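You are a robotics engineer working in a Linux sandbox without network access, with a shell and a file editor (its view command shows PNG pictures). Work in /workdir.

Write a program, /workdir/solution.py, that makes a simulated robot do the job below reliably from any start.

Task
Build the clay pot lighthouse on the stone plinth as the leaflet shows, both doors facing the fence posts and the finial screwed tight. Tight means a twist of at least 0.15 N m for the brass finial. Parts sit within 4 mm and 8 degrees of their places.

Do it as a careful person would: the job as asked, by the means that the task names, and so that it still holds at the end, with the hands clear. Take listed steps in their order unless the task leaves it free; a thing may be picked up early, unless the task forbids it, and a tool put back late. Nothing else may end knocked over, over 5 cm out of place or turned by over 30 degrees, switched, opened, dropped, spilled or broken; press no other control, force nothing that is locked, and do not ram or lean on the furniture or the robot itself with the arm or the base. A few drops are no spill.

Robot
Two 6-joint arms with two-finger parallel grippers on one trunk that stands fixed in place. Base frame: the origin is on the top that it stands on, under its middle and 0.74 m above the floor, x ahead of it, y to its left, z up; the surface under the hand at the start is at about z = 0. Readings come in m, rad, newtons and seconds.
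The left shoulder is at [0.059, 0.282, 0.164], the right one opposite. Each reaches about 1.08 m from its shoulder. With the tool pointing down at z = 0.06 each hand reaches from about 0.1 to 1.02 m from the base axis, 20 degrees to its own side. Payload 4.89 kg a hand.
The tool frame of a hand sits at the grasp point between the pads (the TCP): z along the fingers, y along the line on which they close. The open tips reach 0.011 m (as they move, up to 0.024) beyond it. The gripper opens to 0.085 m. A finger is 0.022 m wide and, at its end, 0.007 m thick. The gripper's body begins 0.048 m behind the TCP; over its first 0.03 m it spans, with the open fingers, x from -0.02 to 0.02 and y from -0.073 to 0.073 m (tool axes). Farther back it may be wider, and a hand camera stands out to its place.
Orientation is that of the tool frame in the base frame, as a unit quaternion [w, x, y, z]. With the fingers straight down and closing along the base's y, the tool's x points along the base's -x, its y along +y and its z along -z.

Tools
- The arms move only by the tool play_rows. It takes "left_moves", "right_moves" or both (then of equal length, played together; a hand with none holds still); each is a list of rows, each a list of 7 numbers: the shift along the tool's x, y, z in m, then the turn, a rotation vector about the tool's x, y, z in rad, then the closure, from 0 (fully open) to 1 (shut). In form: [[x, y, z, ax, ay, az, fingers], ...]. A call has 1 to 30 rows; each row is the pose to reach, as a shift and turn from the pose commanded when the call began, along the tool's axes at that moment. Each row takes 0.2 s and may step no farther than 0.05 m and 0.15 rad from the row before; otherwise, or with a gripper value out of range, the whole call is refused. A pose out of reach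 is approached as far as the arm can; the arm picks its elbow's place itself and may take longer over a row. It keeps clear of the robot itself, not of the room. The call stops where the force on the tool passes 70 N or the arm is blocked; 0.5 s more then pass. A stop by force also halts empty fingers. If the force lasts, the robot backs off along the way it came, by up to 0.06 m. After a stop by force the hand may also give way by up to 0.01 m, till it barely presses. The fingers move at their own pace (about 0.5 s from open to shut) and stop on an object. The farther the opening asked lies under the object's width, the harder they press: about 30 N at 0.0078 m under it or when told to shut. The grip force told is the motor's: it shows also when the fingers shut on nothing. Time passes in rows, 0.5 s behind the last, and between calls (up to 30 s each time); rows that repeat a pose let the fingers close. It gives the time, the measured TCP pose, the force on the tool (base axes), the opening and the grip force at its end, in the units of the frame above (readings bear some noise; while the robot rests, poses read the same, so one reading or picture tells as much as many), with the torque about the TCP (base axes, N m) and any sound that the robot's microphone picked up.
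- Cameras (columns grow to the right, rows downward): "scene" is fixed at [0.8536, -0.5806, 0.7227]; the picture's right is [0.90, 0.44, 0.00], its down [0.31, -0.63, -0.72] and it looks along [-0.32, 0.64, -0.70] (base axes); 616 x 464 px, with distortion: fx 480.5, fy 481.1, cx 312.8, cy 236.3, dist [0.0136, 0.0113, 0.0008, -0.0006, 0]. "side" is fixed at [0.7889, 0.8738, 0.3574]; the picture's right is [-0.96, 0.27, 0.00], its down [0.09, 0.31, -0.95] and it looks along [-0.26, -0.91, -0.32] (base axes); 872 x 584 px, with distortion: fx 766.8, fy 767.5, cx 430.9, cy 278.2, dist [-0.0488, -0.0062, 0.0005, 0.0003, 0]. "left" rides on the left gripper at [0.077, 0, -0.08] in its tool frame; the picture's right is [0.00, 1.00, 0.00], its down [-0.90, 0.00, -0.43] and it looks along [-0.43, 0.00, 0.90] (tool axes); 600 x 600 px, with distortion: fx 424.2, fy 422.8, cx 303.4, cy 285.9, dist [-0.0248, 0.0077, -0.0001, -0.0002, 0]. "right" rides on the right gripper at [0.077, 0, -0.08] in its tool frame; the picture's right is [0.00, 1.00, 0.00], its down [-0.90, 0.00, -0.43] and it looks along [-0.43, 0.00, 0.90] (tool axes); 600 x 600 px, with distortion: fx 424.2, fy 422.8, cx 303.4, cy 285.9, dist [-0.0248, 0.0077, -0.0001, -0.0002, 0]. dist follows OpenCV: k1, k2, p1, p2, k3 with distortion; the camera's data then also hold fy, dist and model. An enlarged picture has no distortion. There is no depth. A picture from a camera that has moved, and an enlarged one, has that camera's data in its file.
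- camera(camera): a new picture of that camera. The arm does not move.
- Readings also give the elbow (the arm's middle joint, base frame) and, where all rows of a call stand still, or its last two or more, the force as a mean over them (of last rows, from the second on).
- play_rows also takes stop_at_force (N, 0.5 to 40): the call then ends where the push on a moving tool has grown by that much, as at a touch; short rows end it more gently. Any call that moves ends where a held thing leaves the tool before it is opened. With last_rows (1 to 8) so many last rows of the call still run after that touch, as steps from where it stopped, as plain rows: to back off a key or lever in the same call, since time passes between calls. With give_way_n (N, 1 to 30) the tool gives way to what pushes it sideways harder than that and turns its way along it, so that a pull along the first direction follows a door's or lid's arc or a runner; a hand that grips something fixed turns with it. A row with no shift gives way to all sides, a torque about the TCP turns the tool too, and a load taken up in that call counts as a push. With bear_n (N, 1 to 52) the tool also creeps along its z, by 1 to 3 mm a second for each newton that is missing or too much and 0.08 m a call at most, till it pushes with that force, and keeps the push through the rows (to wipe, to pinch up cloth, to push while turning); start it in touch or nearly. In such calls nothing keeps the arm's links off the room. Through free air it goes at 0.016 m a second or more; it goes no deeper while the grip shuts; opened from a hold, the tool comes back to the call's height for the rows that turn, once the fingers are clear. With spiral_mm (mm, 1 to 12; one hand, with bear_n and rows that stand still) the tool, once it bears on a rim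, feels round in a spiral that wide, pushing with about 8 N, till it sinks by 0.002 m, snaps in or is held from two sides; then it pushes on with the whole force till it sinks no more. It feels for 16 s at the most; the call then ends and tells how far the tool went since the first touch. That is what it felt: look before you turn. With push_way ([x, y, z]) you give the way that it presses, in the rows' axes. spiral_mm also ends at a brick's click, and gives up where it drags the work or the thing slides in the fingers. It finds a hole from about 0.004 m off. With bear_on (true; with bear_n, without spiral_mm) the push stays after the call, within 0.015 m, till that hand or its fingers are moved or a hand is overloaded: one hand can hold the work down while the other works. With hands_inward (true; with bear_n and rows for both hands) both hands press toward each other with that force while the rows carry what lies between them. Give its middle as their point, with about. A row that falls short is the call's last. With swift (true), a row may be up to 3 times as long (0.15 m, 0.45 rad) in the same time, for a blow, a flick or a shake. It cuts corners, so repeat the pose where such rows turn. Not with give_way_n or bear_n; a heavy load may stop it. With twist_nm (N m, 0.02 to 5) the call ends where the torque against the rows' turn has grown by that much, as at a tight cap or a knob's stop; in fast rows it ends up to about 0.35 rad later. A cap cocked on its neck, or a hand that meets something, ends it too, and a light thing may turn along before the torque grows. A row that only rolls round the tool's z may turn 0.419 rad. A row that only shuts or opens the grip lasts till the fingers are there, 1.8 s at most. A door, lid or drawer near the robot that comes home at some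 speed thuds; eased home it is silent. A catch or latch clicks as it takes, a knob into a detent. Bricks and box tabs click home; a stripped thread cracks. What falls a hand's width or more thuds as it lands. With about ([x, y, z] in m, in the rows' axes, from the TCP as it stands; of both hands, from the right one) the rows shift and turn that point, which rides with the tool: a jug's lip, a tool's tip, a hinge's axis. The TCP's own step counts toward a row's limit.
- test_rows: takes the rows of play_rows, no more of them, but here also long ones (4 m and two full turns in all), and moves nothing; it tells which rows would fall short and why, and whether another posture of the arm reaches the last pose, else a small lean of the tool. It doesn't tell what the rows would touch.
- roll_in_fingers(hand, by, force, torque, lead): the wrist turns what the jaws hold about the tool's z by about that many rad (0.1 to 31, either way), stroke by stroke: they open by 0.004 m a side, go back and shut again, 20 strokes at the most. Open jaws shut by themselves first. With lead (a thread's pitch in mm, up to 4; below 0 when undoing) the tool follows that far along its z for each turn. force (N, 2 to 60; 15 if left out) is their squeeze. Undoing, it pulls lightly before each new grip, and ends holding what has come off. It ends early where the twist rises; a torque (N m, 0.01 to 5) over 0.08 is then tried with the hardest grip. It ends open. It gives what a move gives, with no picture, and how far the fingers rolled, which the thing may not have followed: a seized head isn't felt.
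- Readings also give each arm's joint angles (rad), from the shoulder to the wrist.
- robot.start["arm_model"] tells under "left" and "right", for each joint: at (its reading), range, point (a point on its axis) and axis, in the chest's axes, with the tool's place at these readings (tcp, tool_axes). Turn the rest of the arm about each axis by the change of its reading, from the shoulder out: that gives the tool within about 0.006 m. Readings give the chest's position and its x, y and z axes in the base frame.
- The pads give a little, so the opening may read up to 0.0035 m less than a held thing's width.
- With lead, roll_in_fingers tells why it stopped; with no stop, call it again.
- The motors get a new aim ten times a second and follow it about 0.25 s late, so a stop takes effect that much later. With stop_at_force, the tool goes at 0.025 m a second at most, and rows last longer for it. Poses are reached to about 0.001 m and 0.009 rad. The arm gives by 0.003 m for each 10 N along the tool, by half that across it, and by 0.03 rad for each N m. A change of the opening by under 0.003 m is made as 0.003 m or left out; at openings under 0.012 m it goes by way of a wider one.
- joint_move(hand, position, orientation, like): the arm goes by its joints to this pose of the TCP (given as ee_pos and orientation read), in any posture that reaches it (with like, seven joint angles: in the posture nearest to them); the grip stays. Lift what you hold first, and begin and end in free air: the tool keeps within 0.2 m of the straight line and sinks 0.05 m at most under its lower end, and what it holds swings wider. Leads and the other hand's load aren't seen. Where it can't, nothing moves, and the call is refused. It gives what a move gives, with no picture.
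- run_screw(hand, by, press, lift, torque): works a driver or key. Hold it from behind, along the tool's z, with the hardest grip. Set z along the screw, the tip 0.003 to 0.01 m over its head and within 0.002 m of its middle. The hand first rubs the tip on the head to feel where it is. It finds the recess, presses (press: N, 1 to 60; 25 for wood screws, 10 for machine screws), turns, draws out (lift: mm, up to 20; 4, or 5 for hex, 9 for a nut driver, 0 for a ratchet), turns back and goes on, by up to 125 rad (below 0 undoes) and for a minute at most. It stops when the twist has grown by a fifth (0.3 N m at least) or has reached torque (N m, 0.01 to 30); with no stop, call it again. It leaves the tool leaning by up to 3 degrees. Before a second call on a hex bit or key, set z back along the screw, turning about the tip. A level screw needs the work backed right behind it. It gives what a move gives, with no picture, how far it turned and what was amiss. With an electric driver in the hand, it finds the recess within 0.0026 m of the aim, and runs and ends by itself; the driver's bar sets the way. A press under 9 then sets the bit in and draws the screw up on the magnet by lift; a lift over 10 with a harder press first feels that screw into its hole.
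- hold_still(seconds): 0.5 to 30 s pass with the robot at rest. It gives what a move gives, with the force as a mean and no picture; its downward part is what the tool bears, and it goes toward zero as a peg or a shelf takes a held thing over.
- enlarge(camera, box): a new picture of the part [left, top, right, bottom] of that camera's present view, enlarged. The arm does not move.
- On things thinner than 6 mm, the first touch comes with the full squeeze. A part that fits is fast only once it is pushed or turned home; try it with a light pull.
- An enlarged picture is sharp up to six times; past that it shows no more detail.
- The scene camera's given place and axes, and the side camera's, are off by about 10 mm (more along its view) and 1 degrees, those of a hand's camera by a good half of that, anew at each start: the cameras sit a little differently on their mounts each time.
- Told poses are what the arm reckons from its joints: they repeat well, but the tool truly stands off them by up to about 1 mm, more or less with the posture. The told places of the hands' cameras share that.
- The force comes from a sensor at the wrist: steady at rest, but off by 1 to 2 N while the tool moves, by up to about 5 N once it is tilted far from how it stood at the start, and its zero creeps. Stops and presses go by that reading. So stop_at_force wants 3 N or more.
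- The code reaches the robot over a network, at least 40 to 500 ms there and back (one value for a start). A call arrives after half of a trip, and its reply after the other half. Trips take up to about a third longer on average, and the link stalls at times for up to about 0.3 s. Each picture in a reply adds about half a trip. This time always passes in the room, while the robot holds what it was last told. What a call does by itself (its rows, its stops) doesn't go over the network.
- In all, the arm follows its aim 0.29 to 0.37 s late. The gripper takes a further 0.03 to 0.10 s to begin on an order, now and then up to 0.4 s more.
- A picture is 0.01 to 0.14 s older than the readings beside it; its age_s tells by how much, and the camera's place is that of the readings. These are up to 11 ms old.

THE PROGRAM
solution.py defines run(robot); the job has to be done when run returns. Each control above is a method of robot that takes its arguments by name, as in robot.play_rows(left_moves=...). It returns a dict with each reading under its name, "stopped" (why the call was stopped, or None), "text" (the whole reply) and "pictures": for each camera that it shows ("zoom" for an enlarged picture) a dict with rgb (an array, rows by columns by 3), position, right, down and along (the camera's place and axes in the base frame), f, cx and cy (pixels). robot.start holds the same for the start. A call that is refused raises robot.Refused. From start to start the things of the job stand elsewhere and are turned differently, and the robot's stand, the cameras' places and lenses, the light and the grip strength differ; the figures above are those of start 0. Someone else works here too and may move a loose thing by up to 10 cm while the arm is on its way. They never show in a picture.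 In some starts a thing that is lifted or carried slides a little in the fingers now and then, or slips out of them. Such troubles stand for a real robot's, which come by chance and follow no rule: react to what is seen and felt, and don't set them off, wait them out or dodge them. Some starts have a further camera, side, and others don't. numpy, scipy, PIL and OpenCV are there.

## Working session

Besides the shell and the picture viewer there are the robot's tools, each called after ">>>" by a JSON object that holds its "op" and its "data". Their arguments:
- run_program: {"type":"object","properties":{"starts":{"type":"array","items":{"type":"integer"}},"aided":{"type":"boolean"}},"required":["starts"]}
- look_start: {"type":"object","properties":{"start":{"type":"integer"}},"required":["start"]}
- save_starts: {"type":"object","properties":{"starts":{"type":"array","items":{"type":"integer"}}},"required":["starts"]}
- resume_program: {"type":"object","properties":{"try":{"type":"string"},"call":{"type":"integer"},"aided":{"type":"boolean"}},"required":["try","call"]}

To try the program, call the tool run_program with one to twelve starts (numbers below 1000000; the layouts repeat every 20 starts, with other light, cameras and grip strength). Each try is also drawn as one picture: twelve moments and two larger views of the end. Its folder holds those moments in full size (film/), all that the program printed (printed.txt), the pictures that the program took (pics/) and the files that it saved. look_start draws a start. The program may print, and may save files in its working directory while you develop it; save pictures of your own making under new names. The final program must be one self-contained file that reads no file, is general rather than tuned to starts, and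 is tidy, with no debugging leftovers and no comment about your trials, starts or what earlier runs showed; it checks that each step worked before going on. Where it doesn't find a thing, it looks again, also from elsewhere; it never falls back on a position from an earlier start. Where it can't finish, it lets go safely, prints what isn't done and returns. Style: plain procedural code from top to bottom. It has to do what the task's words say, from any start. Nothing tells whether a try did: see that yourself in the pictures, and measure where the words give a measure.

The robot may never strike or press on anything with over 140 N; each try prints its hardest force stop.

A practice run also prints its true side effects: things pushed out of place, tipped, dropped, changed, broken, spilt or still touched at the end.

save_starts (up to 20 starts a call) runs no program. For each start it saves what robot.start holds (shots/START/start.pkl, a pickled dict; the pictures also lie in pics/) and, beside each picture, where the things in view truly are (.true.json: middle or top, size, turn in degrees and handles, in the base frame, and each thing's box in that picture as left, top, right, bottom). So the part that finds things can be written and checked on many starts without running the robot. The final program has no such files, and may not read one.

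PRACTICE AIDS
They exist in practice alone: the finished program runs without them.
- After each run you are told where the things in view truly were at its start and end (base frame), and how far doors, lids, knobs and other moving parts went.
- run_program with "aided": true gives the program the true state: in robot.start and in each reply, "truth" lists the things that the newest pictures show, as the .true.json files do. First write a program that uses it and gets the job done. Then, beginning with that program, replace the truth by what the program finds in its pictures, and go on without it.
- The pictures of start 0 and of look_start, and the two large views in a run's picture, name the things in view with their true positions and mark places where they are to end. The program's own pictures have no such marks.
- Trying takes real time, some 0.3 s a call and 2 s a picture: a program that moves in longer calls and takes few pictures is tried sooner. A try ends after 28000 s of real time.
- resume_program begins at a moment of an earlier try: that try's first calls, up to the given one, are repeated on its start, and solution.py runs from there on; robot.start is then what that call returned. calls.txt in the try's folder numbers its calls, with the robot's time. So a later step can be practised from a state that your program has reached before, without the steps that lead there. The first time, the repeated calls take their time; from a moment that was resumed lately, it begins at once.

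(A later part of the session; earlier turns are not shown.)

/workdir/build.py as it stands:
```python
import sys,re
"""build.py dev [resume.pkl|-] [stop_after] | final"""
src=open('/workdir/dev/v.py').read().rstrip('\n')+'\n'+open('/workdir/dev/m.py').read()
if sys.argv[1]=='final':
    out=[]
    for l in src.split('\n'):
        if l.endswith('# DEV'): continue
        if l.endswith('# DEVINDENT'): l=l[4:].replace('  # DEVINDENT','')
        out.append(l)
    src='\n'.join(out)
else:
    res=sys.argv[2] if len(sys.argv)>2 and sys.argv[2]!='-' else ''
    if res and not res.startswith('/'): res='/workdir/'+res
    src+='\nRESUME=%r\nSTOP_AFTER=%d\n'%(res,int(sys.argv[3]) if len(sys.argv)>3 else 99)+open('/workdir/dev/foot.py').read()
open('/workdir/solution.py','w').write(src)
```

```bash
cd /workdir && sed -n 330,632p dev/v.py
```

```text
                continue
            points, tangents, sides = outline(view, part)
            if len(points) < 10:
                continue
            pixels = float(np.clip(reach * view["f"] / np.linalg.norm(middle - view["p"]), 2, 30))
            offset, clear, pull = find_edges(view, points, tangents, sides, pixels, trust)
            weight = edge_weights(offset, clear, pixels) * np.sqrt(12 / len(points))
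            rows.append(np.c_[np.cross(points - middle, pull), pull] * weight[:, None])
            wanted.append(offset * weight)
            border = sides[:, 0] != sides[:, 1]
            if (clear[border] >= 0).mean() > (0.2 if trust else 0.5):
                shares.append((clear * (abs(offset) < 0.6 * pixels))[border & (clear >= 0)].mean())
        if not shares:
            return dict(part, score=0.0, views=0)
        best = sorted(shares)[(len(shares) - 1) // 3:]
        step = np.linalg.lstsq(np.vstack(rows), np.concatenate(wanted), rcond=None)[0]
        R = turn(step[:3]) @ part["R"]
        part.update(R=R, p=middle + step[3:] - R[:, 2] * half, score=float(np.mean(best)), views=len(shares))
    return part


def ties(tilt, level, height):
    return np.diag(1 / np.array([tilt, tilt, tilt, level, level, height]))


def paint_map(views, points):
    """The paints seen at these points, as the mean over the views, and the number of views."""
    total, count = 0, 0
    for view in views:
        uv = project(view, points)
        seen = in_view(view, uv)[..., None].astype(np.float32)
        total, count = total + paints(view, lookup(view["img"], uv)) * seen, count + seen
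    return total / np.maximum(count, 1), count[..., 0]


def spots(layers, kind, most):
    """Places where a patch of the part's paint and size shows."""
    found = []
    for height, points, likeness in layers:
        if height < kind["height"] + 0.006:
            size = 0.55 * kind["radius"] / (points[0, 1, 0] - points[0, 0, 0])
            paint = likeness[..., kind["paint"]] - (likeness[..., YELLOW] if kind["paint"] == CANE else 0)
            blob = cv2.GaussianBlur(paint, (0, 0), size) - cv2.GaussianBlur(paint, (0, 0), 2 * size)
            peak = (blob == cv2.dilate(blob, np.ones((7, 7)))) & (blob > 0.08)
            found += zip(blob[peak], points[peak])
    chosen = []
    for strength, point in sorted(found, key=lambda pair: -pair[0]):
        if len(chosen) < most and all(np.hypot(*(point - other)[:2]) > kind["radius"] + 0.005 for other in chosen):
            chosen.append(point)
    return chosen


def lean(part):
    return np.arccos(np.clip(part["R"][2, 2], -1, 1))


def yaw_of(R):
    return np.arctan2(R[1, 0] - R[0, 1], R[0, 0] + R[1, 1])


def posed(kind, middle, R):
    return dict(kind=kind, R=R, p=np.asarray(middle) - R[:, 2] * KINDS[kind]["height"] / 2)


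def rest_poses(kind):
    """Axes and centre height of a part that lies on its side or stands on its head."""
    shape = KINDS[kind]
    if shape["height"] < 1.2 * shape["radius"]:
        return [(turn([np.pi, 0, 0]), shape["height"] / 2)] if kind == "saucer" else [
            (turn_z(a) @ turn([0, np.pi - 0.5, 0]), 0.55 * shape["height"]) for a in np.arange(4) * np.pi / 2]
    slope = 0.27 if "pot" in kind else 0.0
    return [(turn_z(a) @ turn([0, np.pi / 2 + slope, 0]), shape["radius"] - slope * shape["height"] / 2)
            for a in np.arange(12) * np.pi / 6]


def best_fit(views, kind, point, fallen):
    """The best pose of such a part about this point, standing or else fallen over."""
    wide, narrow = (0.012, 0.008, 0.005), (0.004, 0.003, 0.002, 0.002)
    poses = rest_poses(kind) if fallen else [(np.eye(3), KINDS[kind]["height"] / 2)]
    level = DECK if on_deck(point) else BOARD_TOP / 2
    tries = [fit_part(views, posed(kind, [*point[:2], level + height], R), ties(0.1, 0.01, 0.003), wide)
             for R, height in poses]
    tries = sorted(tries, key=lambda part: -part["score"])[:3]
    return max((fit_part(views, part, ties(0.1, 0.01, 0.003), narrow) for part in tries),
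               key=lambda part: part["score"])


def apart(one, other):
    room = KINDS[one["kind"]]["radius"] + KINDS[other["kind"]]["radius"]
    return np.linalg.norm(centre(one) - centre(other)) > 0.85 * room


def find_parts(views, wanted, known, area):
    """Finds parts of the wanted kinds (a list) within an area, apart from the known ones."""
    layers = []
    for height in (0.008, 0.02, 0.035):
        points = grid(*area, 0.002, height)
        points[on_deck(points), 2] += DECK
        layers.append((height, points, paint_map(views, points)[0]))
    kinds = sorted(set(wanted), key=lambda kind: -KINDS[kind]["radius"])
    places = {kind: [point for point in spots(layers, KINDS[kind], 40) if not on_furniture(point)]
              for kind in kinds}
    found, doubtful = [], []

    def missing(kind):
        return wanted.count(kind) - sum(part["kind"] == kind for part in found)

    def accept(part, least):
        if part["score"] > least and missing(part["kind"]) and all(apart(part, other) for other in known + found):
            found.append(part)

    for fallen in (False, True):
        for kind in kinds:
            tries = missing(kind) + (5 if fallen else 8)
            for point in places[kind]:
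                if tries and missing(kind) and all(
                        np.hypot(*(point - centre(part))[:2]) > KINDS[part["kind"]]["radius"] + 0.004
                        for part in known + found):
                    tries -= 1
                    part = best_fit(views, kind, point, fallen)
                    if part["views"] > 1:
                        doubtful.append(dict(part, score=part["score"] - 0.1 * fallen))
                        accept(doubtful[-1], 0.72)
    for part in sorted(doubtful, key=lambda part: -part["score"]):
        accept(part, 0.52)
    return found


def find_door(views, pot):
    """The door's bearing in the pot's own axes and True, or else the least seen bearing and False."""
    (r0, z0), (r1, z1) = KINDS[pot["kind"]]["profile"][5:7]
    bearing = np.radians(np.arange(360))
    rise = np.r_[np.linspace(0.14, 0.38, 5), np.linspace(0.65, 0.85, 5)][:, None]
    outward = np.c_[np.cos(bearing), np.sin(bearing), 0 * bearing]
    wall = outward * (r0 + rise * (r1 - r0))[..., None] + UP * (z0 + rise * (z1 - z0))[..., None]
    wall, normals = pot["p"] + wall @ pot["R"].T, unit(outward + 0.26 * UP) @ pot["R"].T
    dark, sight = np.zeros(360), np.full(360, 1e-4)
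    for view in views:
        uv, toward = project(view, wall), eye(view)[0] - wall[0]
        red = lookup(view["img"], uv)[..., 0] + 1
        facing = np.clip((unit(toward) * normals).sum(1) - 0.1, 0, 1)
        weight = in_view(view, uv).all(0) * (facing ** 2 * 0.4 / np.linalg.norm(toward, axis=1)) ** 2
        dark += weight * ramp(np.median(red[:5], axis=0) / np.median(red[5:], axis=0), 0.65, -0.25)
        sight += weight
    away = abs((np.arange(360)[:, None] - np.arange(360) + 180) % 360 - 180)
    match = (ramp(away, 17, -3) / 34 - ramp(away, 17, 3) * (away < 32) / 28) @ (dark / sight)
    if match.max() > 0.45:
        return bearing[match.argmax()], True
    return bearing[((away < 25) @ np.sqrt(sight)).argmin()], False


# ---------------------------------------------------------------- the plinth and the bench


def match_rectangle(points, level, half, band, yaws, dots=None):
    """Where a rectangle best stands out from its surroundings in a top view: score, middle, yaw."""
    step, size = points[0, 1, 0] - points[0, 0, 0], np.hypot(*half) + band
    size = np.ceil(size / step) * step
    patch = grid(-size, size + step / 2, -size, size + step / 2, step, DECK)
    best = (-np.inf,)
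    for yaw in yaws:
        local = patch @ turn_z(yaw)
        out = (abs(local[..., :2]) - half).max(-1)
        inner, outer = (out < 0) & (out > -band), (out > 0) & (out < band)
        score = cv2.filter2D(level, -1, inner / inner.sum() - outer / outer.sum(), borderType=0)
        if dots is not None:
            holes = np.linalg.norm(local[:, :, None] - HOLES, axis=-1).min(-1) < 0.004
            score += cv2.filter2D(dots, -1, holes / holes.sum(), borderType=0)
        k = np.unravel_index(score.argmax(), score.shape)
        best = max(best, (float(score[k]), tuple(points[k]), yaw))
    return best[0], np.array(best[1]), best[2]


def spot_plinth(view, yaws=np.radians(np.arange(0, 360, 4))):
    """The grey slab with its row of four holes, roughly, in one view."""
    points = grid(0.15, 0.85, -0.4, 0.5, 0.003, DECK)
    uv = project(view, points)
    colours, seen = lookup(view["img"], uv), in_view(view, uv)
    light = hues(colours)[..., 2]
    dark = np.clip(cv2.medianBlur((light * 40).astype(np.uint8), 13) / 40 - light, 0, 0.6)
    dark = cv2.dilate(cv2.GaussianBlur(dark * seen, (0, 0), 1.2), np.ones((3, 3)))
    grey = (paints(view, colours)[..., STONE] - 0.5) * seen
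    return match_rectangle(points, grey.astype(float), PLINTH_HALF, 0.02, yaws, dark)


def plinth_outline(view, plinth):
    corners = np.c_[np.array([[1, 1], [-1, 1], [-1, -1], [1, -1], [1, 1]]) * PLINTH_HALF, np.full(5, DECK)]
    angle = np.arange(16) * np.pi / 8
    ring = np.c_[np.cos(angle), np.sin(angle), 0 * angle]
    points = [np.linspace(a, b, 32)[1:-1] for a, b in zip(corners, corners[1:])]
    tangents = [np.tile(unit(b - a), (30, 1)) for a, b in zip(corners, corners[1:])]
    points = np.vstack(points + [hole + HOLE_RADIUS * ring for hole in HOLES])
    tangents = np.vstack(tangents + [np.cross(ring, UP)] * 4)
    sides = np.array([[STONE, PLAIN]] * 120 + [[STONE, HOLE]] * 64)
    pieces = [(plinth["p"] + points @ plinth["R"].T, tangents @ plinth["R"].T, sides)]
    pieces += [outline(view, peg) for peg in pegs(plinth)]
    return [np.vstack(piece) for piece in zip(*pieces)]


def pegs(plinth):
    return [dict(kind=kind, p=plinth["p"] + plinth["R"] @ place, R=plinth["R"])
            for kind, place in (("rod", ROD), ("dowel", DOWEL))]


def fit_plinth(views, plinth, reaches, with_mount=False):
    """Moves the plinth, and if asked the camera on its mount, till the edges agree in all views."""
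    hand = views[0]["hand"]
    give = np.array([0.012] * 3 + [0.008] * 3) if with_mount else np.full(6, 1e-7)
    for reach in reaches:
        rows = [np.diag(np.r_[1 / give, 300, 300, 30])]
        wanted, shares = [np.r_[-with_mount * STATE["mount"][hand] / give, 0, 0, 0]], []
        for view in views:
            p, R = eye(view)
            points, tangents, sides = plinth_outline(view, plinth)
            offset, clear, pull = find_edges(view, points, tangents, sides, reach)
            weight = edge_weights(offset, clear, reach)
            rows.append(np.c_[-np.cross(points - p, pull) @ R, -pull @ R, pull[:, :2],
                              np.cross(points - plinth["p"], pull)[:, 2]] * weight[:, None])
            wanted.append(offset * weight)
            shares.append((clear * (abs(offset) < 0.6 * reach))[(clear >= 0) & (sides[:, 0] == STONE)])
        step = np.linalg.lstsq(np.vstack(rows), np.concatenate(wanted), rcond=None)[0]
        STATE["mount"][hand] = STATE["mount"][hand] + step[:6]
        shares = np.concatenate(shares)
        plinth = dict(p=plinth["p"] + [*step[6:8], 0], R=turn_z(step[8]) @ plinth["R"],
                      score=float(shares.sum() / max(len(shares), 40)))
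    return plinth


def calibrate(views):
    """Learns how a hand's camera sits on its mount from its views of the plinth; gives the plinth."""
    hand = views[0]["hand"]
    sightings = [(view, *spot_plinth(view)) for view in views]
    sightings = [(view, score, project(view, middle), middle, yaw) for view, score, middle, yaw in sightings
                 if score > 0.85]
    if len(sightings) < 3:
        return dict(score=0.0)

    def misses(x):
        STATE["mount"][hand] = x[:6]
        pixels = [project(view, np.r_[x[6:], DECK]) - uv for view, _, uv, _, _ in sightings]
        return np.r_[np.concatenate(pixels) / 3, x[:3] / 0.012, x[3:6] / 0.008]

    middle, yaw = max(sightings, key=lambda sighting: sighting[1])[3:]
    x = least_squares(misses, np.r_[np.zeros(6), middle[:2]], loss="soft_l1", x_scale=0.01).x
    STATE["mount"][hand] = x[:6]
    plinth = dict(p=np.r_[x[6:], 0], R=turn_z(yaw))
    for reaches in ((14, 10, 7), (5, 4, 3, 2, 2)):
        for view in views:
            mask_robot(view)
        plinth = fit_plinth(views, plinth, reaches, with_mount=True)
    return plinth


def map_bench(views, plinth):
    """Finds the leaflet's stand, the boards, the rag and the bare wood."""
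    points = grid(0.1, 0.85, -0.6, 0.75, 0.003, 0.006)
    likeness, count = paint_map(views, points)
    shades = []
    for view in views:
        uv = project(view, points)
        shade = hues(lookup(view["img"], uv)) - STATE["wood"][view["hand"]]
        shades.append(np.where(in_view(view, uv)[..., None], shade, np.nan))
    shade = np.nan_to_num(np.ma.median(np.ma.masked_invalid(shades), axis=0).filled(-2.0))
    wood = (abs(shade[..., 0]) < 0.13) & (abs(shade[..., 1]) < 0.13) & (shade[..., 2] > -0.55)
    light = np.where(wood, np.clip(shade[..., 2], -0.25, 0.5), -0.05)
    boards = []
    for _ in range(2):
        score, middle, yaw = match_rectangle(points, light, BOARD_HALF, 0.008, np.radians(np.arange(-12, 13)))
        boards.append(dict(p=middle, R=turn_z(yaw), half=BOARD_HALF, top=BOARD_TOP, score=score))
        light[(abs((points - middle) @ turn_z(yaw))[..., :2] < BOARD_HALF + 0.012).all(-1)] = 0
    rag = cv2.morphologyEx((likeness[..., [RED, YELLOW, CANE]].sum(-1) > 0.6).astype(np.uint8), cv2.MORPH_OPEN,
                           cv2.getStructuringElement(cv2.MORPH_ELLIPSE, (27, 27)))
    rag = points[::2, ::2][cv2.dilate(rag, np.ones((5, 5)))[::2, ::2] > 0]
    STATE.update(boards=boards, rag=rag, bench=points, bare=wood, leaflet=find_leaflet(views, plinth))


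def find_leaflet(views, plinth):
    """The middle of the stand's lower front edge: pale paper behind it, wood before and beside it."""
    def sheet(across, up):
        return np.array([[-u * np.sin(LEAFLET_LEAN), a, u * np.cos(LEAFLET_LEAN)] for a in across for u in up])

    span, rise = np.linspace(-0.2, 0.2, 15), np.linspace(0.012, 0.1, 8)
    inside = np.vstack([sheet(span, (0.009, 0.014)), sheet((-0.207, -0.203, 0.203, 0.207), rise)])
    outside = np.vstack([sheet(span, (0.003, -0.002)), sheet((-0.222, -0.217, 0.217, 0.222), rise)])
    best = dict(score=-np.inf)
    places = grid(0.2, 0.45, plinth["p"][1] - 0.12, plinth["p"][1] + 0.12, 0.005, 0).reshape(-1, 1, 3)
    for yaw in np.radians(np.arange(-16, 17, 2)):
        score = sum(sign * paint_map(views, places + probe @ turn_z(yaw).T)[0][..., STONE].mean(1)
                    for sign, probe in ((1, inside), (-1, outside)))
        if score.max() > best["score"]:
            best = dict(score=score.max(), p=places[score.argmax(), 0], R=turn_z(yaw))
    return best


def on_deck(points):
    plinth = STATE["plinth"]["right"]
    return (abs((points - plinth["p"]) @ plinth["R"])[..., :2] < PLINTH_HALF).all(-1)


def on_furniture(point):
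    local = (point - STATE["leaflet"]["p"]) @ STATE["leaflet"]["R"]
    return (local[0] < 0 and abs(local[1]) < LEAFLET_HALF) or (
        len(STATE["rag"]) > 0 and np.hypot(*(STATE["rag"] - point)[:, :2].T).min() < 0.005)
```

```bash
cd /workdir && python3 build.py dev && python3 -c "import solution" && ls runs | tail -5
```

```text
015_start4
015_start6
015_start7
015_start8
016_start10
```

>>> {"op": "run_program", "data": {"starts": [7,10,3,4]}}

```text
start 7: the program ran to its end; ended at 1067 s after 481 calls; force stops 0; side effects: none; picture: runs/017_start7/film.png
truly, at the start (base frame, m): stone plinth middle [0.462, 0.087, 0.112], turned 98.0 degrees; white tower pot middle [0.381, -0.208, 0.042], turned -73.0 degrees; cane spacer middle [0.449, -0.303, 0.018], turned 130.0 degrees; red tower pot middle [0.654, -0.092, 0.033], turned -86.0 degrees; cane spacer middle [0.602, -0.169, 0.027], turned 119.0 degrees; small tower pot middle [0.591, -0.273, 0.031], turned -38.0 degrees; gallery saucer middle [0.635, 0.038, 0.007], turned 35.0 degrees; lantern bead middle [0.48, 0.355, 0.022], turned 90.0 degrees; lantern roof middle [0.614, 0.366, 0.017], turned 82.0 degrees; cottage pot middle [0.387, -0.066, 0.03], turned 93.0 degrees; cottage roof middle [0.697, 0.294, 0.012], turned 121.0 degrees; fence post middle [0.349, 0.358, 0.022], turned -124.0 degrees; fence post middle [0.566, 0.499, 0.022], turned -6.0 degrees; fence post middle [0.589, 0.472, 0.007], turned 178.0 degrees; fence post middle [0.549, 0.574, 0.022], turned -31.0 degrees; brass finial middle [0.48, 0.415, 0.021], turned 90.0 degrees
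truly, at the end (base frame, m): stone plinth middle [0.461, 0.087, 0.112], turned 98.0 degrees; white tower pot middle [0.43, 0.125, 0.055], turned 98.0 degrees; cane spacer middle [0.43, 0.124, 0.147], turned 141.0 degrees; red tower pot middle [0.431, 0.124, 0.101], turned -47.0 degrees; cane spacer middle [0.432, 0.124, 0.106], turned 127.0 degrees; small tower pot middle [0.43, 0.124, 0.144], turned -42.0 degrees; gallery saucer middle [0.43, 0.124, 0.176], turned 27.0 degrees; lantern bead middle [0.431, 0.123, 0.187], turned 97.0 degrees; lantern roof middle [0.431, 0.123, 0.208], turned 87.0 degrees; cottage pot middle [0.442, 0.029, 0.043], turned 98.0 degrees; cottage roof middle [0.441, 0.029, 0.076], turned 144.0 degrees; fence post middle [0.525, 0.02, 0.032], turned -131.0 degrees; fence post middle [0.518, 0.07, 0.032], turned 122.0 degrees; fence post middle [0.505, 0.169, 0.032], turned 19.0 degrees; fence post middle [0.511, 0.119, 0.032], turned -23.0 degrees; brass finial middle [0.431, 0.124, 0.228], turned 175.0 degrees
The finial took a twist of 0.25 N m.
The lighthouse is built.

start 10: the program ran to its end; ended at 1000 s after 466 calls; force stops 0; side effects: none; picture: runs/017_start10/film.png
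truly, at the start (base frame, m): stone plinth middle [0.404, 0.084, 0.112], turned 97.0 degrees; white tower pot middle [0.357, -0.244, 0.042], turned -144.0 degrees; cane spacer middle [0.576, -0.023, 0.018], turned -80.0 degrees; red tower pot middle [0.565, 0.135, 0.028], turned -41.0 degrees; cane spacer middle [0.624, 0.01, 0.018], turned 116.0 degrees; small tower pot middle [0.477, -0.143, 0.035], turned -50.0 degrees; gallery saucer middle [0.502, 0.375, 0.016], turned 168.0 degrees; lantern bead middle [0.441, 0.34, 0.022], turned 85.0 degrees; lantern roof middle [0.277, 0.395, 0.008], turned -88.0 degrees; cottage pot middle [0.566, -0.327, 0.021], turned 122.0 degrees; cottage roof middle [0.57, 0.238, 0.021], turned 46.0 degrees; fence post middle [0.565, 0.473, 0.022], turned 75.0 degrees; fence post middle [0.629, 0.36, 0.022], turned 154.0 degrees; fence post middle [0.566, 0.328, 0.031], turned 105.0 degrees; fence post middle [0.481, 0.494, 0.022], turned -22.0 degrees; brass finial middle [0.447, 0.4, 0.021], turned 85.0 degrees
truly, at the end (base frame, m): stone plinth middle [0.403, 0.084, 0.112], turned 97.0 degrees; white tower pot middle [0.375, 0.122, 0.055], turned 97.0 degrees; cane spacer middle [0.375, 0.122, 0.147], turned -73.0 degrees; red tower pot middle [0.374, 0.122, 0.101], turned -20.0 degrees; cane spacer middle [0.374, 0.121, 0.106], turned 138.0 degrees; small tower pot middle [0.375, 0.122, 0.144], turned -44.0 degrees; gallery saucer middle [0.375, 0.121, 0.176], turned 158.0 degrees; lantern bead middle [0.374, 0.122, 0.187], turned 92.0 degrees; lantern roof middle [0.375, 0.121, 0.208], turned -81.0 degrees; cottage pot middle [0.383, 0.027, 0.043], turned 96.0 degrees; cottage roof middle [0.382, 0.026, 0.076], turned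 52.0 degrees; fence post middle [0.449, 0.165, 0.032], turned 171.0 degrees; fence post middle [0.46, 0.066, 0.032], turned -79.0 degrees; fence post middle [0.465, 0.016, 0.032], turned 157.0 degrees; fence post middle [0.454, 0.116, 0.032], turned 59.0 degrees; brass finial middle [0.374, 0.121, 0.228], turned -171.0 degrees
The finial took a twist of 0.25 N m.
The lighthouse is built.

start 3: the program ran to its end; ended at 894 s after 445 calls; force stops 0; side effects: none; picture: runs/017_start3/film.png
truly, at the start (base frame, m): stone plinth middle [0.442, 0.01, 0.112], turned 95.0 degrees; white tower pot middle [0.407, -0.366, 0.04], turned 55.0 degrees; cane spacer middle [0.64, -0.023, 0.018], turned 80.0 degrees; red tower pot middle [0.585, -0.232, 0.037], turned -125.0 degrees; cane spacer middle [0.632, -0.082, 0.018], turned 39.0 degrees; small tower pot middle [0.663, -0.367, 0.03], turned 14.0 degrees; gallery saucer middle [0.318, 0.313, 0.007], turned -57.0 degrees; lantern bead middle [0.499, 0.249, 0.022], turned 91.0 degrees; lantern roof middle [0.589, 0.467, 0.008], turned 129.0 degrees; cottage pot middle [0.572, -0.349, 0.03], turned -76.0 degrees; cottage roof middle [0.643, 0.036, 0.012], turned 70.0 degrees; fence post middle [0.613, 0.117, 0.022], turned 158.0 degrees; fence post middle [0.532, 0.286, 0.031], turned -83.0 degrees; fence post middle [0.632, 0.201, 0.031], turned -15.0 degrees; fence post middle [0.596, 0.382, 0.022], turned -76.0 degrees; brass finial middle [0.498, 0.309, 0.021], turned 91.0 degrees
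truly, at the end (base frame, m): stone plinth middle [0.441, 0.011, 0.112], turned 95.0 degrees; white tower pot middle [0.412, 0.049, 0.055], turned 95.0 degrees; cane spacer middle [0.413, 0.049, 0.147], turned 83.0 degrees; red tower pot middle [0.413, 0.049, 0.101], turned -135.0 degrees; cane spacer middle [0.414, 0.049, 0.106], turned 74.0 degrees; small tower pot middle [0.412, 0.049, 0.144], turned 41.0 degrees; gallery saucer middle [0.413, 0.048, 0.176], turned -53.0 degrees; lantern bead middle [0.413, 0.049, 0.187], turned 20.0 degrees; lantern roof middle [0.412, 0.049, 0.208], turned 133.0 degrees; cottage pot middle [0.418, -0.046, 0.043], turned 93.0 degrees; cottage roof middle [0.418, -0.046, 0.076], turned 60.0 degrees; fence post middle [0.501, -0.059, 0.032], turned 164.0 degrees; fence post middle [0.493, 0.041, 0.032], turned -93.0 degrees; fence post middle [0.497, -0.01, 0.032], turned -10.0 degrees; fence post middle [0.489, 0.09, 0.032], turned -71.0 degrees; brass finial middle [0.413, 0.049, 0.228], turned -172.0 degrees
The finial took a twist of 0.25 N m.
The lighthouse is built.

start 4: the program ran to its end; ended at 846 s after 456 calls; force stops 0; side effects: none; picture: runs/017_start4/film.png
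truly, at the start (base frame, m): stone plinth middle [0.47, -0.017, 0.112], turned 91.0 degrees; white tower pot middle [0.446, -0.426, 0.033], turned 178.0 degrees; cane spacer middle [0.382, -0.156, 0.027], turned 52.0 degrees; red tower pot middle [0.564, -0.327, 0.037], turned 44.0 degrees; cane spacer middle [0.396, -0.301, 0.027], turned -22.0 degrees; small tower pot middle [0.648, -0.135, 0.03], turned -33.0 degrees; gallery saucer middle [0.64, 0.426, 0.007], turned 56.0 degrees; lantern bead middle [0.48, 0.255, 0.022], turned 90.0 degrees; lantern roof middle [0.453, 0.178, 0.017], turned -61.0 degrees; cottage pot middle [0.663, -0.338, 0.021], turned 99.0 degrees; cottage roof middle [0.429, 0.454, 0.012], turned -69.0 degrees; fence post middle [0.37, 0.204, 0.031], turned 53.0 degrees; fence post middle [0.511, 0.39, 0.022], turned 174.0 degrees; fence post middle [0.661, 0.149, 0.007], turned 90.0 degrees; fence post middle [0.668, 0.258, 0.022], turned 139.0 degrees; brass finial middle [0.48, 0.315, 0.021], turned 90.0 degrees
truly, at the end (base frame, m): stone plinth middle [0.469, -0.016, 0.112], turned 91.0 degrees; white tower pot middle [0.443, 0.025, 0.055], turned 94.0 degrees; cane spacer middle [0.444, 0.024, 0.106], turned 39.0 degrees; red tower pot middle [0.444, 0.024, 0.101], turned 89.0 degrees; cane spacer middle [0.444, 0.024, 0.147], turned -20.0 degrees; small tower pot middle [0.444, 0.025, 0.144], turned -5.0 degrees; gallery saucer middle [0.443, 0.024, 0.176], turned 56.0 degrees; lantern bead middle [0.443, 0.024, 0.187], turned 90.0 degrees; lantern roof middle [0.443, 0.024, 0.208], turned -60.0 degrees; cottage pot middle [0.442, -0.071, 0.043], turned 91.0 degrees; cottage roof middle [0.442, -0.071, 0.076], turned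 -82.0 degrees; fence post middle [0.523, 0.01, 0.032], turned 55.0 degrees; fence post middle [0.524, -0.04, 0.032], turned 175.0 degrees; fence post middle [0.521, 0.06, 0.032], turned 12.0 degrees; fence post middle [0.525, -0.09, 0.032], turned 141.0 degrees; brass finial middle [0.443, 0.023, 0.228], turned -172.0 degrees
The finial took a twist of 0.25 N m.
The lighthouse is built.
```

```bash
cd /workdir && cat runs/017_start7/trace.txt | cut -c1-170 | grep -v -E "confirm|found" | head -190
```

```text
  22   50.2 plinth right [463.2  88.4   0. ] 7.754231441986693 0.9868984956460305 [ 6.  -4.2 -1.  -0.5  0.5  2.5] parked [-0.9 -2.2  0. ] 0.9955859427218852
  43   96.5 plinth left [462.2  86.3   0. ] 7.656056987824246 0.9884099800347578 [ 12.2 -12.7   3.7  -2.2   4.3  -5.1] parked [-0.1  0.4  0. ] 0.9306625455374951
  43   96.5 leaflet [335.   88.4   0. ] [0. 0. 4.] 0.48615038
  44   96.5 watch [0.3 0.4 0. ] -0.02 0.99
  44   96.5 plan white pot cost 6.8 right tilt 0 roll 255 yaw 0 [ 382.1 -207.4    9. ] [ 508. -420.    0.]
  51  125.8 door 190.0 False
  52  127.8 gripped 54.4 57.0
  54  129.6 watch [-0.4  0.3  0. ] -0.02 0.93
  57  139.1 held tight [ 0.3 -0.2 -0.1] [-0.1  0.  -0. ] 0.81 y -0.21
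  57  139.1 held loose [ 0.1 -0.3  0.1] [ 0.1 -0.1  0. ] 0.83 y -0.30
  58  139.1 watch [-0.5  0.4  0. ] -0.01 0.94
  59  141.3 seat [-0.3  0.1 50.1] [0. 0. 0.]
  60  144.5 seat [-0.1  0.4 10.4] [-0.3  0.1 -0.6]
  61  145.9 seat [0.1 0.4 5. ] [-0.2  0.2 -0.1]
  62  148.7 seated [-0.1  0.4  0.8] [0.1 0.  1.6]
  67  153.8 watch [-0.4  0.4  0. ] -0.03 0.93
  67  153.8 plan white pot cost 2.3 right tilt 68 roll 330 yaw 0 [ 507.8 -419.5    0. ] [433.  124.6  22. ]
  74  166.6 door 0.0 True
  75  168.7 gripped 59.2 59.4
  77  170.5 watch [-0.4  0.4  0. ] 0.00 0.93
  80  178.1 held tight [-0.3 -0.2  0.3] [-0.1 -0.3 -0.3] 0.76 y -0.20
  80  178.1 held loose [-0.4 -0.2  0.5] [-0.1 -0.4 -0.3] 0.75 y -0.21
  81  178.1 watch [-0.6  0.3  0. ] -0.13 0.99
  81  178.1 track [ 0.4 -1.1  0. ] 0.18 0.17
  84  187.4 thread [0. 0. 0.] [-0.1  0.2 -3.4] [ 0.2 -0.4  0. ]
  85  189.0 thread [0. 0. 0.] [-0.   0.  -5.2] [ 0.1 -0.1 -0.2]
  85  189.0 seat [ -0.    0.  135.4] [ 0.1 -0.1 -0.2]
  86  192.2 seat [-0.2 -0.2 95. ] [ 0.4 -0.4 -0.2]
  87  195.4 seat [-0.1  0.  54.8] [ 0.4 -0.1  0. ]
  88  198.6 seat [-0.1  0.1 14.9] [ 0.9 -0.4 -0.2]
  89  200.2 seat [0.1 0.1 4.9] [ 0.6 -0.4 -0.2]
  90  203.3 seated [-0.1 -0.1 -0.6] [ 0.5 -0.4  1.2]
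  94  208.2 watch [-0.3  0.5  0. ] -0.05 0.92
  95  208.2 track [ 0.3 -1.2  0. ] -0.23 0.79
  95  208.2 placed white pot [-0.4  0.1 -0. ] lean 0.7 score 0.77
  95  208.2 door error -0.0
  96  208.2 watch [-0.3  0.5  0. ] -0.05 0.92
  96  208.2 plan spacer cost 2.8 right tilt 60 roll 330 yaw 0 [ 603.5 -168.3    9. ] [433.  124.6  88. ]
 104  223.0 gripped 20.8 21.0
 106  224.8 watch [-0.3  0.5  0. ] -0.09 0.93
 108  229.8 held tight [ 0.3 -0.3  0.7] [0.  0.3 0. ] 0.96 y -0.25
 108  229.8 held loose [-1.1 -0.3  2.3] [ 0.  -0.4  0. ] 0.95 y -0.27
 109  229.8 watch [-0.4  0.4  0. ] -0.10 0.93
 109  229.8 track [-0.2 -0.5  0. ] 0.31 0.05
 112  236.6 thread [0. 0. 0.] [ 0.1 -0.2 -5.5] [ 0.  -0.8 -0.2]
 112  236.6 seat [  0.1  -0.2 130.5] [ 0.  -0.8 -0.2]
 113  239.8 seat [-0.  -0.4 90.6] [ 0.9 -2.5  1.6]
 115  244.2 seat [ 0.2 -0.2 50.2] [-0.1  0.3  0. ]
 116  247.3 seat [ 1.  -0.9  9.9] [0.  0.1 0. ]
 117  248.7 seat [ 0.8 -0.9  5. ] [-0.3  0.2  0.4]
 118  252.0 seated [ 0.9 -0.8 -0.5] [-0.6  0.3  1.4]
 122  256.9 watch [-0.4  0.5  0. ] -0.05 0.92
 123  256.9 track [ 0.3 -1.   0. ] -0.07 0.96
 123  256.9 placed spacer [ 0.4  0.1 -0.6] lean 0.5 score 0.91
 124  256.9 watch [-0.7  1.5  0. ] 0.03 0.92
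 130  273.9 plan red pot cost 2.4 right tilt 68 roll 120 yaw 210 [650.  -91.4   9.1] [433.4 123.6  73.6]
 139  292.4 gripped 53.2 53.5
 141  294.2 watch [-0.7  1.5  0. ] 0.05 0.93
 143  299.6 held tight [-0.5 -0.5  0.5] [ 0.  -0.4  0. ] 0.83 y -0.48
 143  299.6 held loose [-0.9 -0.5  0.8] [ 0.  -0.7  0.1] 0.81 y -0.50
 144  299.6 watch [-0.8  1.3  0. ] -0.01 0.99
 144  299.6 track [0.3 0.1 0. ] -0.00 0.28
 147  308.6 thread [0. 0. 0.] [ 0.   0.8 -4.8] [ 0.3  0.6 -0.7]
 147  308.6 seat [ 0.   0.8 95.2] [ 0.3  0.6 -0.7]
 148  311.7 seat [-0.2  0.9 55. ] [ 0.5  0.  -0.4]
 149  314.9 seat [-0.4  1.  14.9] [ 0.1  0.1 -0.1]
 150  316.5 seat [-0.5  1.3  5.4] [0.  0.2 0. ]
 151  319.5 seated [-0.1  0.9 -0.4] [0.3 0.4 1.2]
 155  324.5 watch [-0.7  1.4  0. ] -0.01 0.93
 156  324.5 track [-0.4 -0.2  0. ] -0.15 0.82
 156  324.5 placed red pot [-0.8  0.5  0.1] lean 0.9 score 0.86
 157  324.5 watch [-0.7  1.5  0. ] -0.00 0.93
 157  324.5 plan spacer cost 2.5 right tilt 40 roll 330 yaw 0 [ 450.4 -302.2   -0.1] [433.4 123.6 128.6]
 166  341.4 gripped 20.4 21.0
 168  343.2 watch [-0.7  1.5  0. ] 0.01 0.94
 170  348.6 held tight [-0.4 -0.3  0. ] [-0.2 -0.4 -0.2] 0.98 y -0.29
 170  348.6 held loose [ 0.1 -0.3 -0.7] [-0.3 -0.3 -0.3] 0.98 y -0.29
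 171  348.6 watch [-0.7  1.6  0. ] 0.02 0.92
 171  348.6 track [-0.2  0.4  0. ] 0.14 0.90
 174  355.3 thread [0. 0. 0.] [-0.1  0.3 -4.9] [-0.2 -0.1  0. ]
 174  355.3 seat [-0.1  0.3 90.5] [-0.2 -0.1  0. ]
 175  358.5 seat [-0.1  0.3 50.3] [ 0.3 -0.4  0.5]
 176  361.7 seat [-0.1 -0.1 10.4] [-0.1 -0.8  0.5]
 177  363.1 seat [-0.2 -0.2  4.3] [ 0.2 -0.7  0.2]
 178  366.3 seated [ 0.1 -0.  -2. ] [ 0.1 -0.9  3.2]
 182  371.2 watch [-0.5  1.2  0. ] -0.14 0.93
 183  371.2 track [-0.1 -0.1  0. ] -0.06 0.98
 183  371.2 placed spacer [-0.3  0.2  0.2] lean 0.3 score 0.86
 184  371.2 watch [-0.5  1.2  0. ] -0.11 0.92
 189  384.8 plan small pot cost 1.9 right tilt 60 roll 255 yaw 75 [ 591.7 -268.6    9.8] [433.1 123.9 118.2]
 197  399.3 gripped 46.4 48.3
 199  401.1 watch [-0.4  1.2  0. ] -0.04 0.93
 202  408.2 held tight [-0.2 -0.3  0.4] [-0.  -0.1 -0. ] 0.82 y -0.35
 202  408.2 held loose [-0.8 -0.3  0.9] [-0.  -0.5 -0. ] 0.84 y -0.35
 203  408.2 watch [-0.4  1.2  0. ] -0.11 0.98
 203  408.2 track [0.3 0.1 0. ] 0.07 0.30
 206  416.8 thread [0. 0. 0.] [-0.1  0.4 -5.8] [ 0.5 -0.2  0.1]
 206  416.8 seat [-0.1  0.4 53.6] [ 0.5 -0.2  0.1]
 207  420.0 seat [ 0.2  0.5 13.6] [ 0.6  0.1 -0.2]
 208  421.6 seat [0.1 0.5 5.1] [ 0.4 -0.6 -0.1]
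 209  424.2 seated [0.1 0.8 1.7] [ 0.2 -0.7  1.4]
 213  429.2 watch [-0.4  1.2  0. ] -0.13 0.91
 214  429.2 track [ 0.1 -0.3  0. ] -0.06 0.90
 214  429.2 placed small pot [-0.7  0.7  1. ] lean 0.7 score 0.85
 215  429.2 watch [-0.5  1.5  0. ] -0.08 0.92
 215  429.2 plan saucer cost 2.3 right tilt 0 roll 330 yaw -15 [635.7  37.9   0.3] [433.2 123.7 169.2]
 223  445.3 gripped 54.8 54.4
 225  447.1 watch [-0.4  1.6  0. ] -0.08 0.93
 227  451.5 held tight [-0.1 -0.2  0.2] [-0.  -0.1  0. ] 0.88 y -0.19
 227  451.5 held loose [-0.  -0.3 -0.1] [-0.6  0.7  0. ] 0.90 y -0.26
 228  451.5 watch [-0.4  1.6  0. ] -0.16 0.96
 228  451.5 track [-0.2  0.6  0. ] -0.03 1.00
 231  458.4 thread [0. 0. 0.] [-0.2 -0.3 -5.6] [0.3 0.  0.5]
 231  458.4 seat [-0.2 -0.3 49.2] [0.3 0.  0.5]
 232  461.6 seat [-0.2  0.2  9.3] [ 0.  -0.1  0.3]
 233  463.0 seat [-0.1  0.1  4.9] [ 0.1 -0.1  0.2]
 234  465.9 seated [0.1 0.1 1.4] [0.4 0.  1.1]
 238  470.9 watch [-0.2  0.9  0. ] 0.01 0.83
 239  470.9 track [0.  0.1 0. ] 0.10 0.88
 239  470.9 placed saucer [-0.   0.2  1.1] lean 0.2 score 0.84
 240  470.9 watch [-0.2  0.7  0. ] -0.09 0.94
 240  470.9 plan bead cost 4.2 left tilt 0 roll 240 yaw -15 [480.1 354.5   9. ] [433.  124.4 173.9]
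 249  489.8 gripped 28.1 27.8
 251  491.6 watch [0.6 0.5 0. ] -0.08 1.00
 253  496.6 held tight [-0.  -0.1  0.2] [0.3 0.1 0. ] 0.86 y -0.04
 253  496.6 held loose [-0.4 -0.   0.8] [ 0.9  1.  -0. ] 0.85 y -0.02
 254  496.6 watch [0.6 0.5 0. ] -0.11 0.99
 254  496.6 track [-0.2 -0.   0. ] -0.08 0.99
 257  503.3 thread [0. 0. 0.] [ 0.7  0.1 -5.2] [0.3 0.5 0.1]
 257  503.3 seat [ 0.7  0.1 44.9] [0.3 0.5 0.1]
 258  506.3 seat [ 0.4 -0.   4.8] [ 0.3  0.6 -0.4]
 259  509.4 seated [ 0.5 -0.2  0.5] [0.  0.6 0.3]
 263  514.3 watch [0.8 0.5 0. ] -0.04 0.99
 264  514.3 track [-0.7  1.   0. ] 0.03 0.99
 264  514.3 placed bead [ 0.3 -0.2  0.1] lean 0.2 score 0.74
 265  514.3 watch [ 1.5 -0.5  0. ] -0.04 0.99
 265  514.3 plan lantern roof cost 3.9 left tilt -20 roll 60 yaw 0 [614.1 365.2   8.9] [432.1 125.4 199.9]
 274  533.7 gripped 41.5 42.0
 276  535.5 watch [ 1.5 -0.5  0. ] -0.01 1.00
 278  541.1 held tight [-0.6 -0.1 -0.2] [-0.1 -0.3  0. ] 1.00 y -0.06
 278  541.1 held loose [-0.6 -0.1 -0.2] [-0.1 -0.4  0. ] 1.00 y -0.06
 279  541.1 watch [ 1.5 -0.4  0. ] -0.06 0.99
 279  541.1 track [ 0.7 -0.7  0. ] 0.08 0.99
 282  547.9 thread [0. 0. 0.] [ 0.4  0.2 -2.7] [ 0.6  0.9 -0.6]
 283  549.5 thread [0. 0. 0.] [ 0.5  0.2 -4.7] [0.9 0.3 0. ]
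 283  549.5 seat [ 0.5  0.2 19.4] [0.9 0.3 0. ]
 284  551.3 seat [0.5 0.2 4.8] [0.8 0.7 0.5]
 285  554.1 seated [0.7 0.2 1. ] [1.1 0.  1.3]
 289  559.0 watch [0.8 0.3 0. ] -0.14 1.00
 290  559.0 track [-0.3 -0.3  0. ] -0.11 0.99
 290  559.0 placed lantern roof [ 0.3 -0.3  0.5] lean 0.3 score 0.88
 291  559.0 watch [1.1 0.6 0. ] -0.03 1.00
 291  559.0 plan finial cost 3.0 left tilt 0 roll 75 yaw -15 [480.1 414.4   9.1] [432.5 124.4 215.9]
 299  573.1 gripped 23.2 24.0
 301  574.8 watch [1.1 0.5 0. ] 0.00 0.99
 303  579.4 held tight [-0.2 -0.1  0.2] [-0.  -0.4  0. ] 0.99 y -0.14
 303  579.4 held loose [ 1.9 -0.2 -1.1] [ -0.6 -12.3  -0.1] 0.99 y -0.21
 304  579.4 watch [1.1 0.5 0. ] -0.02 1.00
 304  579.4 track [0.6 0.2 0. ] 0.04 0.99
 307  586.0 thread [-0.1  0.9 -1.8] [0.2 0.3 0.9]
 308  587.5 thread [-0.1  0.9 -1.8] [-0.1  0.5  0.8]
 309  651.1 screw None 19.897 2.2 0.25
 310  706.9 STOP the twist at the wrist rose to the torque asked for
 310  706.9 screw the twist at the wrist rose to the torque asked for 9.442 -0.4 0.25
 314  712.4 watch [-0.4  0.8  0. ] 0.23 1.00
 315  712.4 track [-1.   0.3  0. ] 0.29 1.00
 315  712.4 placed finial [ 0.5 -0.4  0.1] lean 0.3 score 0.77
 316  712.4 watch [0.6 0.5 0. ] -0.02 1.00
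 316  712.4 plan cottage pot cost 1.8 left tilt 40 roll 345 yaw 0 [387.9 -65.1   9.2] [442.3  30.3  22. ]
 323  725.6 door 0.0 True
 324  727.6 gripped 43.2 46.7
 326  729.4 watch [0.5 0.5 0. ] -0.15 0.96
 328  734.0 held tight [0.2 0.1 0.1] [0.2 0.  0.2] 0.99 y 0.06
 328  734.0 held loose [0.2 0.  0.2] [0.3 0.1 0.2] 0.99 y 0.04
 329  734.0 watch [0.6 0.4 0. ] -0.10 1.00
 329  734.0 track [0.8 0.  0. ] 0.05 0.91
 332  742.3 thread [0. 0. 0.] [ 0.4  0.8 -5.4] [ 0.4 -0.7  0.2]
 332  742.3 seat [ 0.4  0.8 10.2] [ 0.4 -0.7  0.2]
 333  743.6 seat [0.9 0.1 5.1] [0.1 0.  0.4]
 334  746.3 seated [0.9 0.3 1. ] [-0.1  0.3  1.6]
 338  751.7 watch [-0.2  0.5  0. ] -0.06 0.99
 339  751.7 track [-0.5  0.5  0. ] -0.06 0.98
 339  751.7 placed cottage pot [0.7 0.  0.4] lean 0.9 score 0.96
 339  751.7 door error -0.1
 340  751.7 watch [0.3 0.  0. ] -0.01 0.99
 340  751.7 plan cottage roof cost 6.2 left tilt -35 roll 60 yaw 15 [697.2 293.4  -0. ] [442.5  30.8  64. ]
 349  770.8 gripped 48.0 47.6
 351  772.5 watch [0.3 0.  0. ] -0.00 0.99
 354  780.2 held tight [ 0.2 -0.1  0.1] [-0.1  0.2  0.1] 0.85 y -0.10
 354  780.2 held loose [ 0.2 -0.1  0.1] [-0.2  0.3  0.2] 0.85 y -0.10
```

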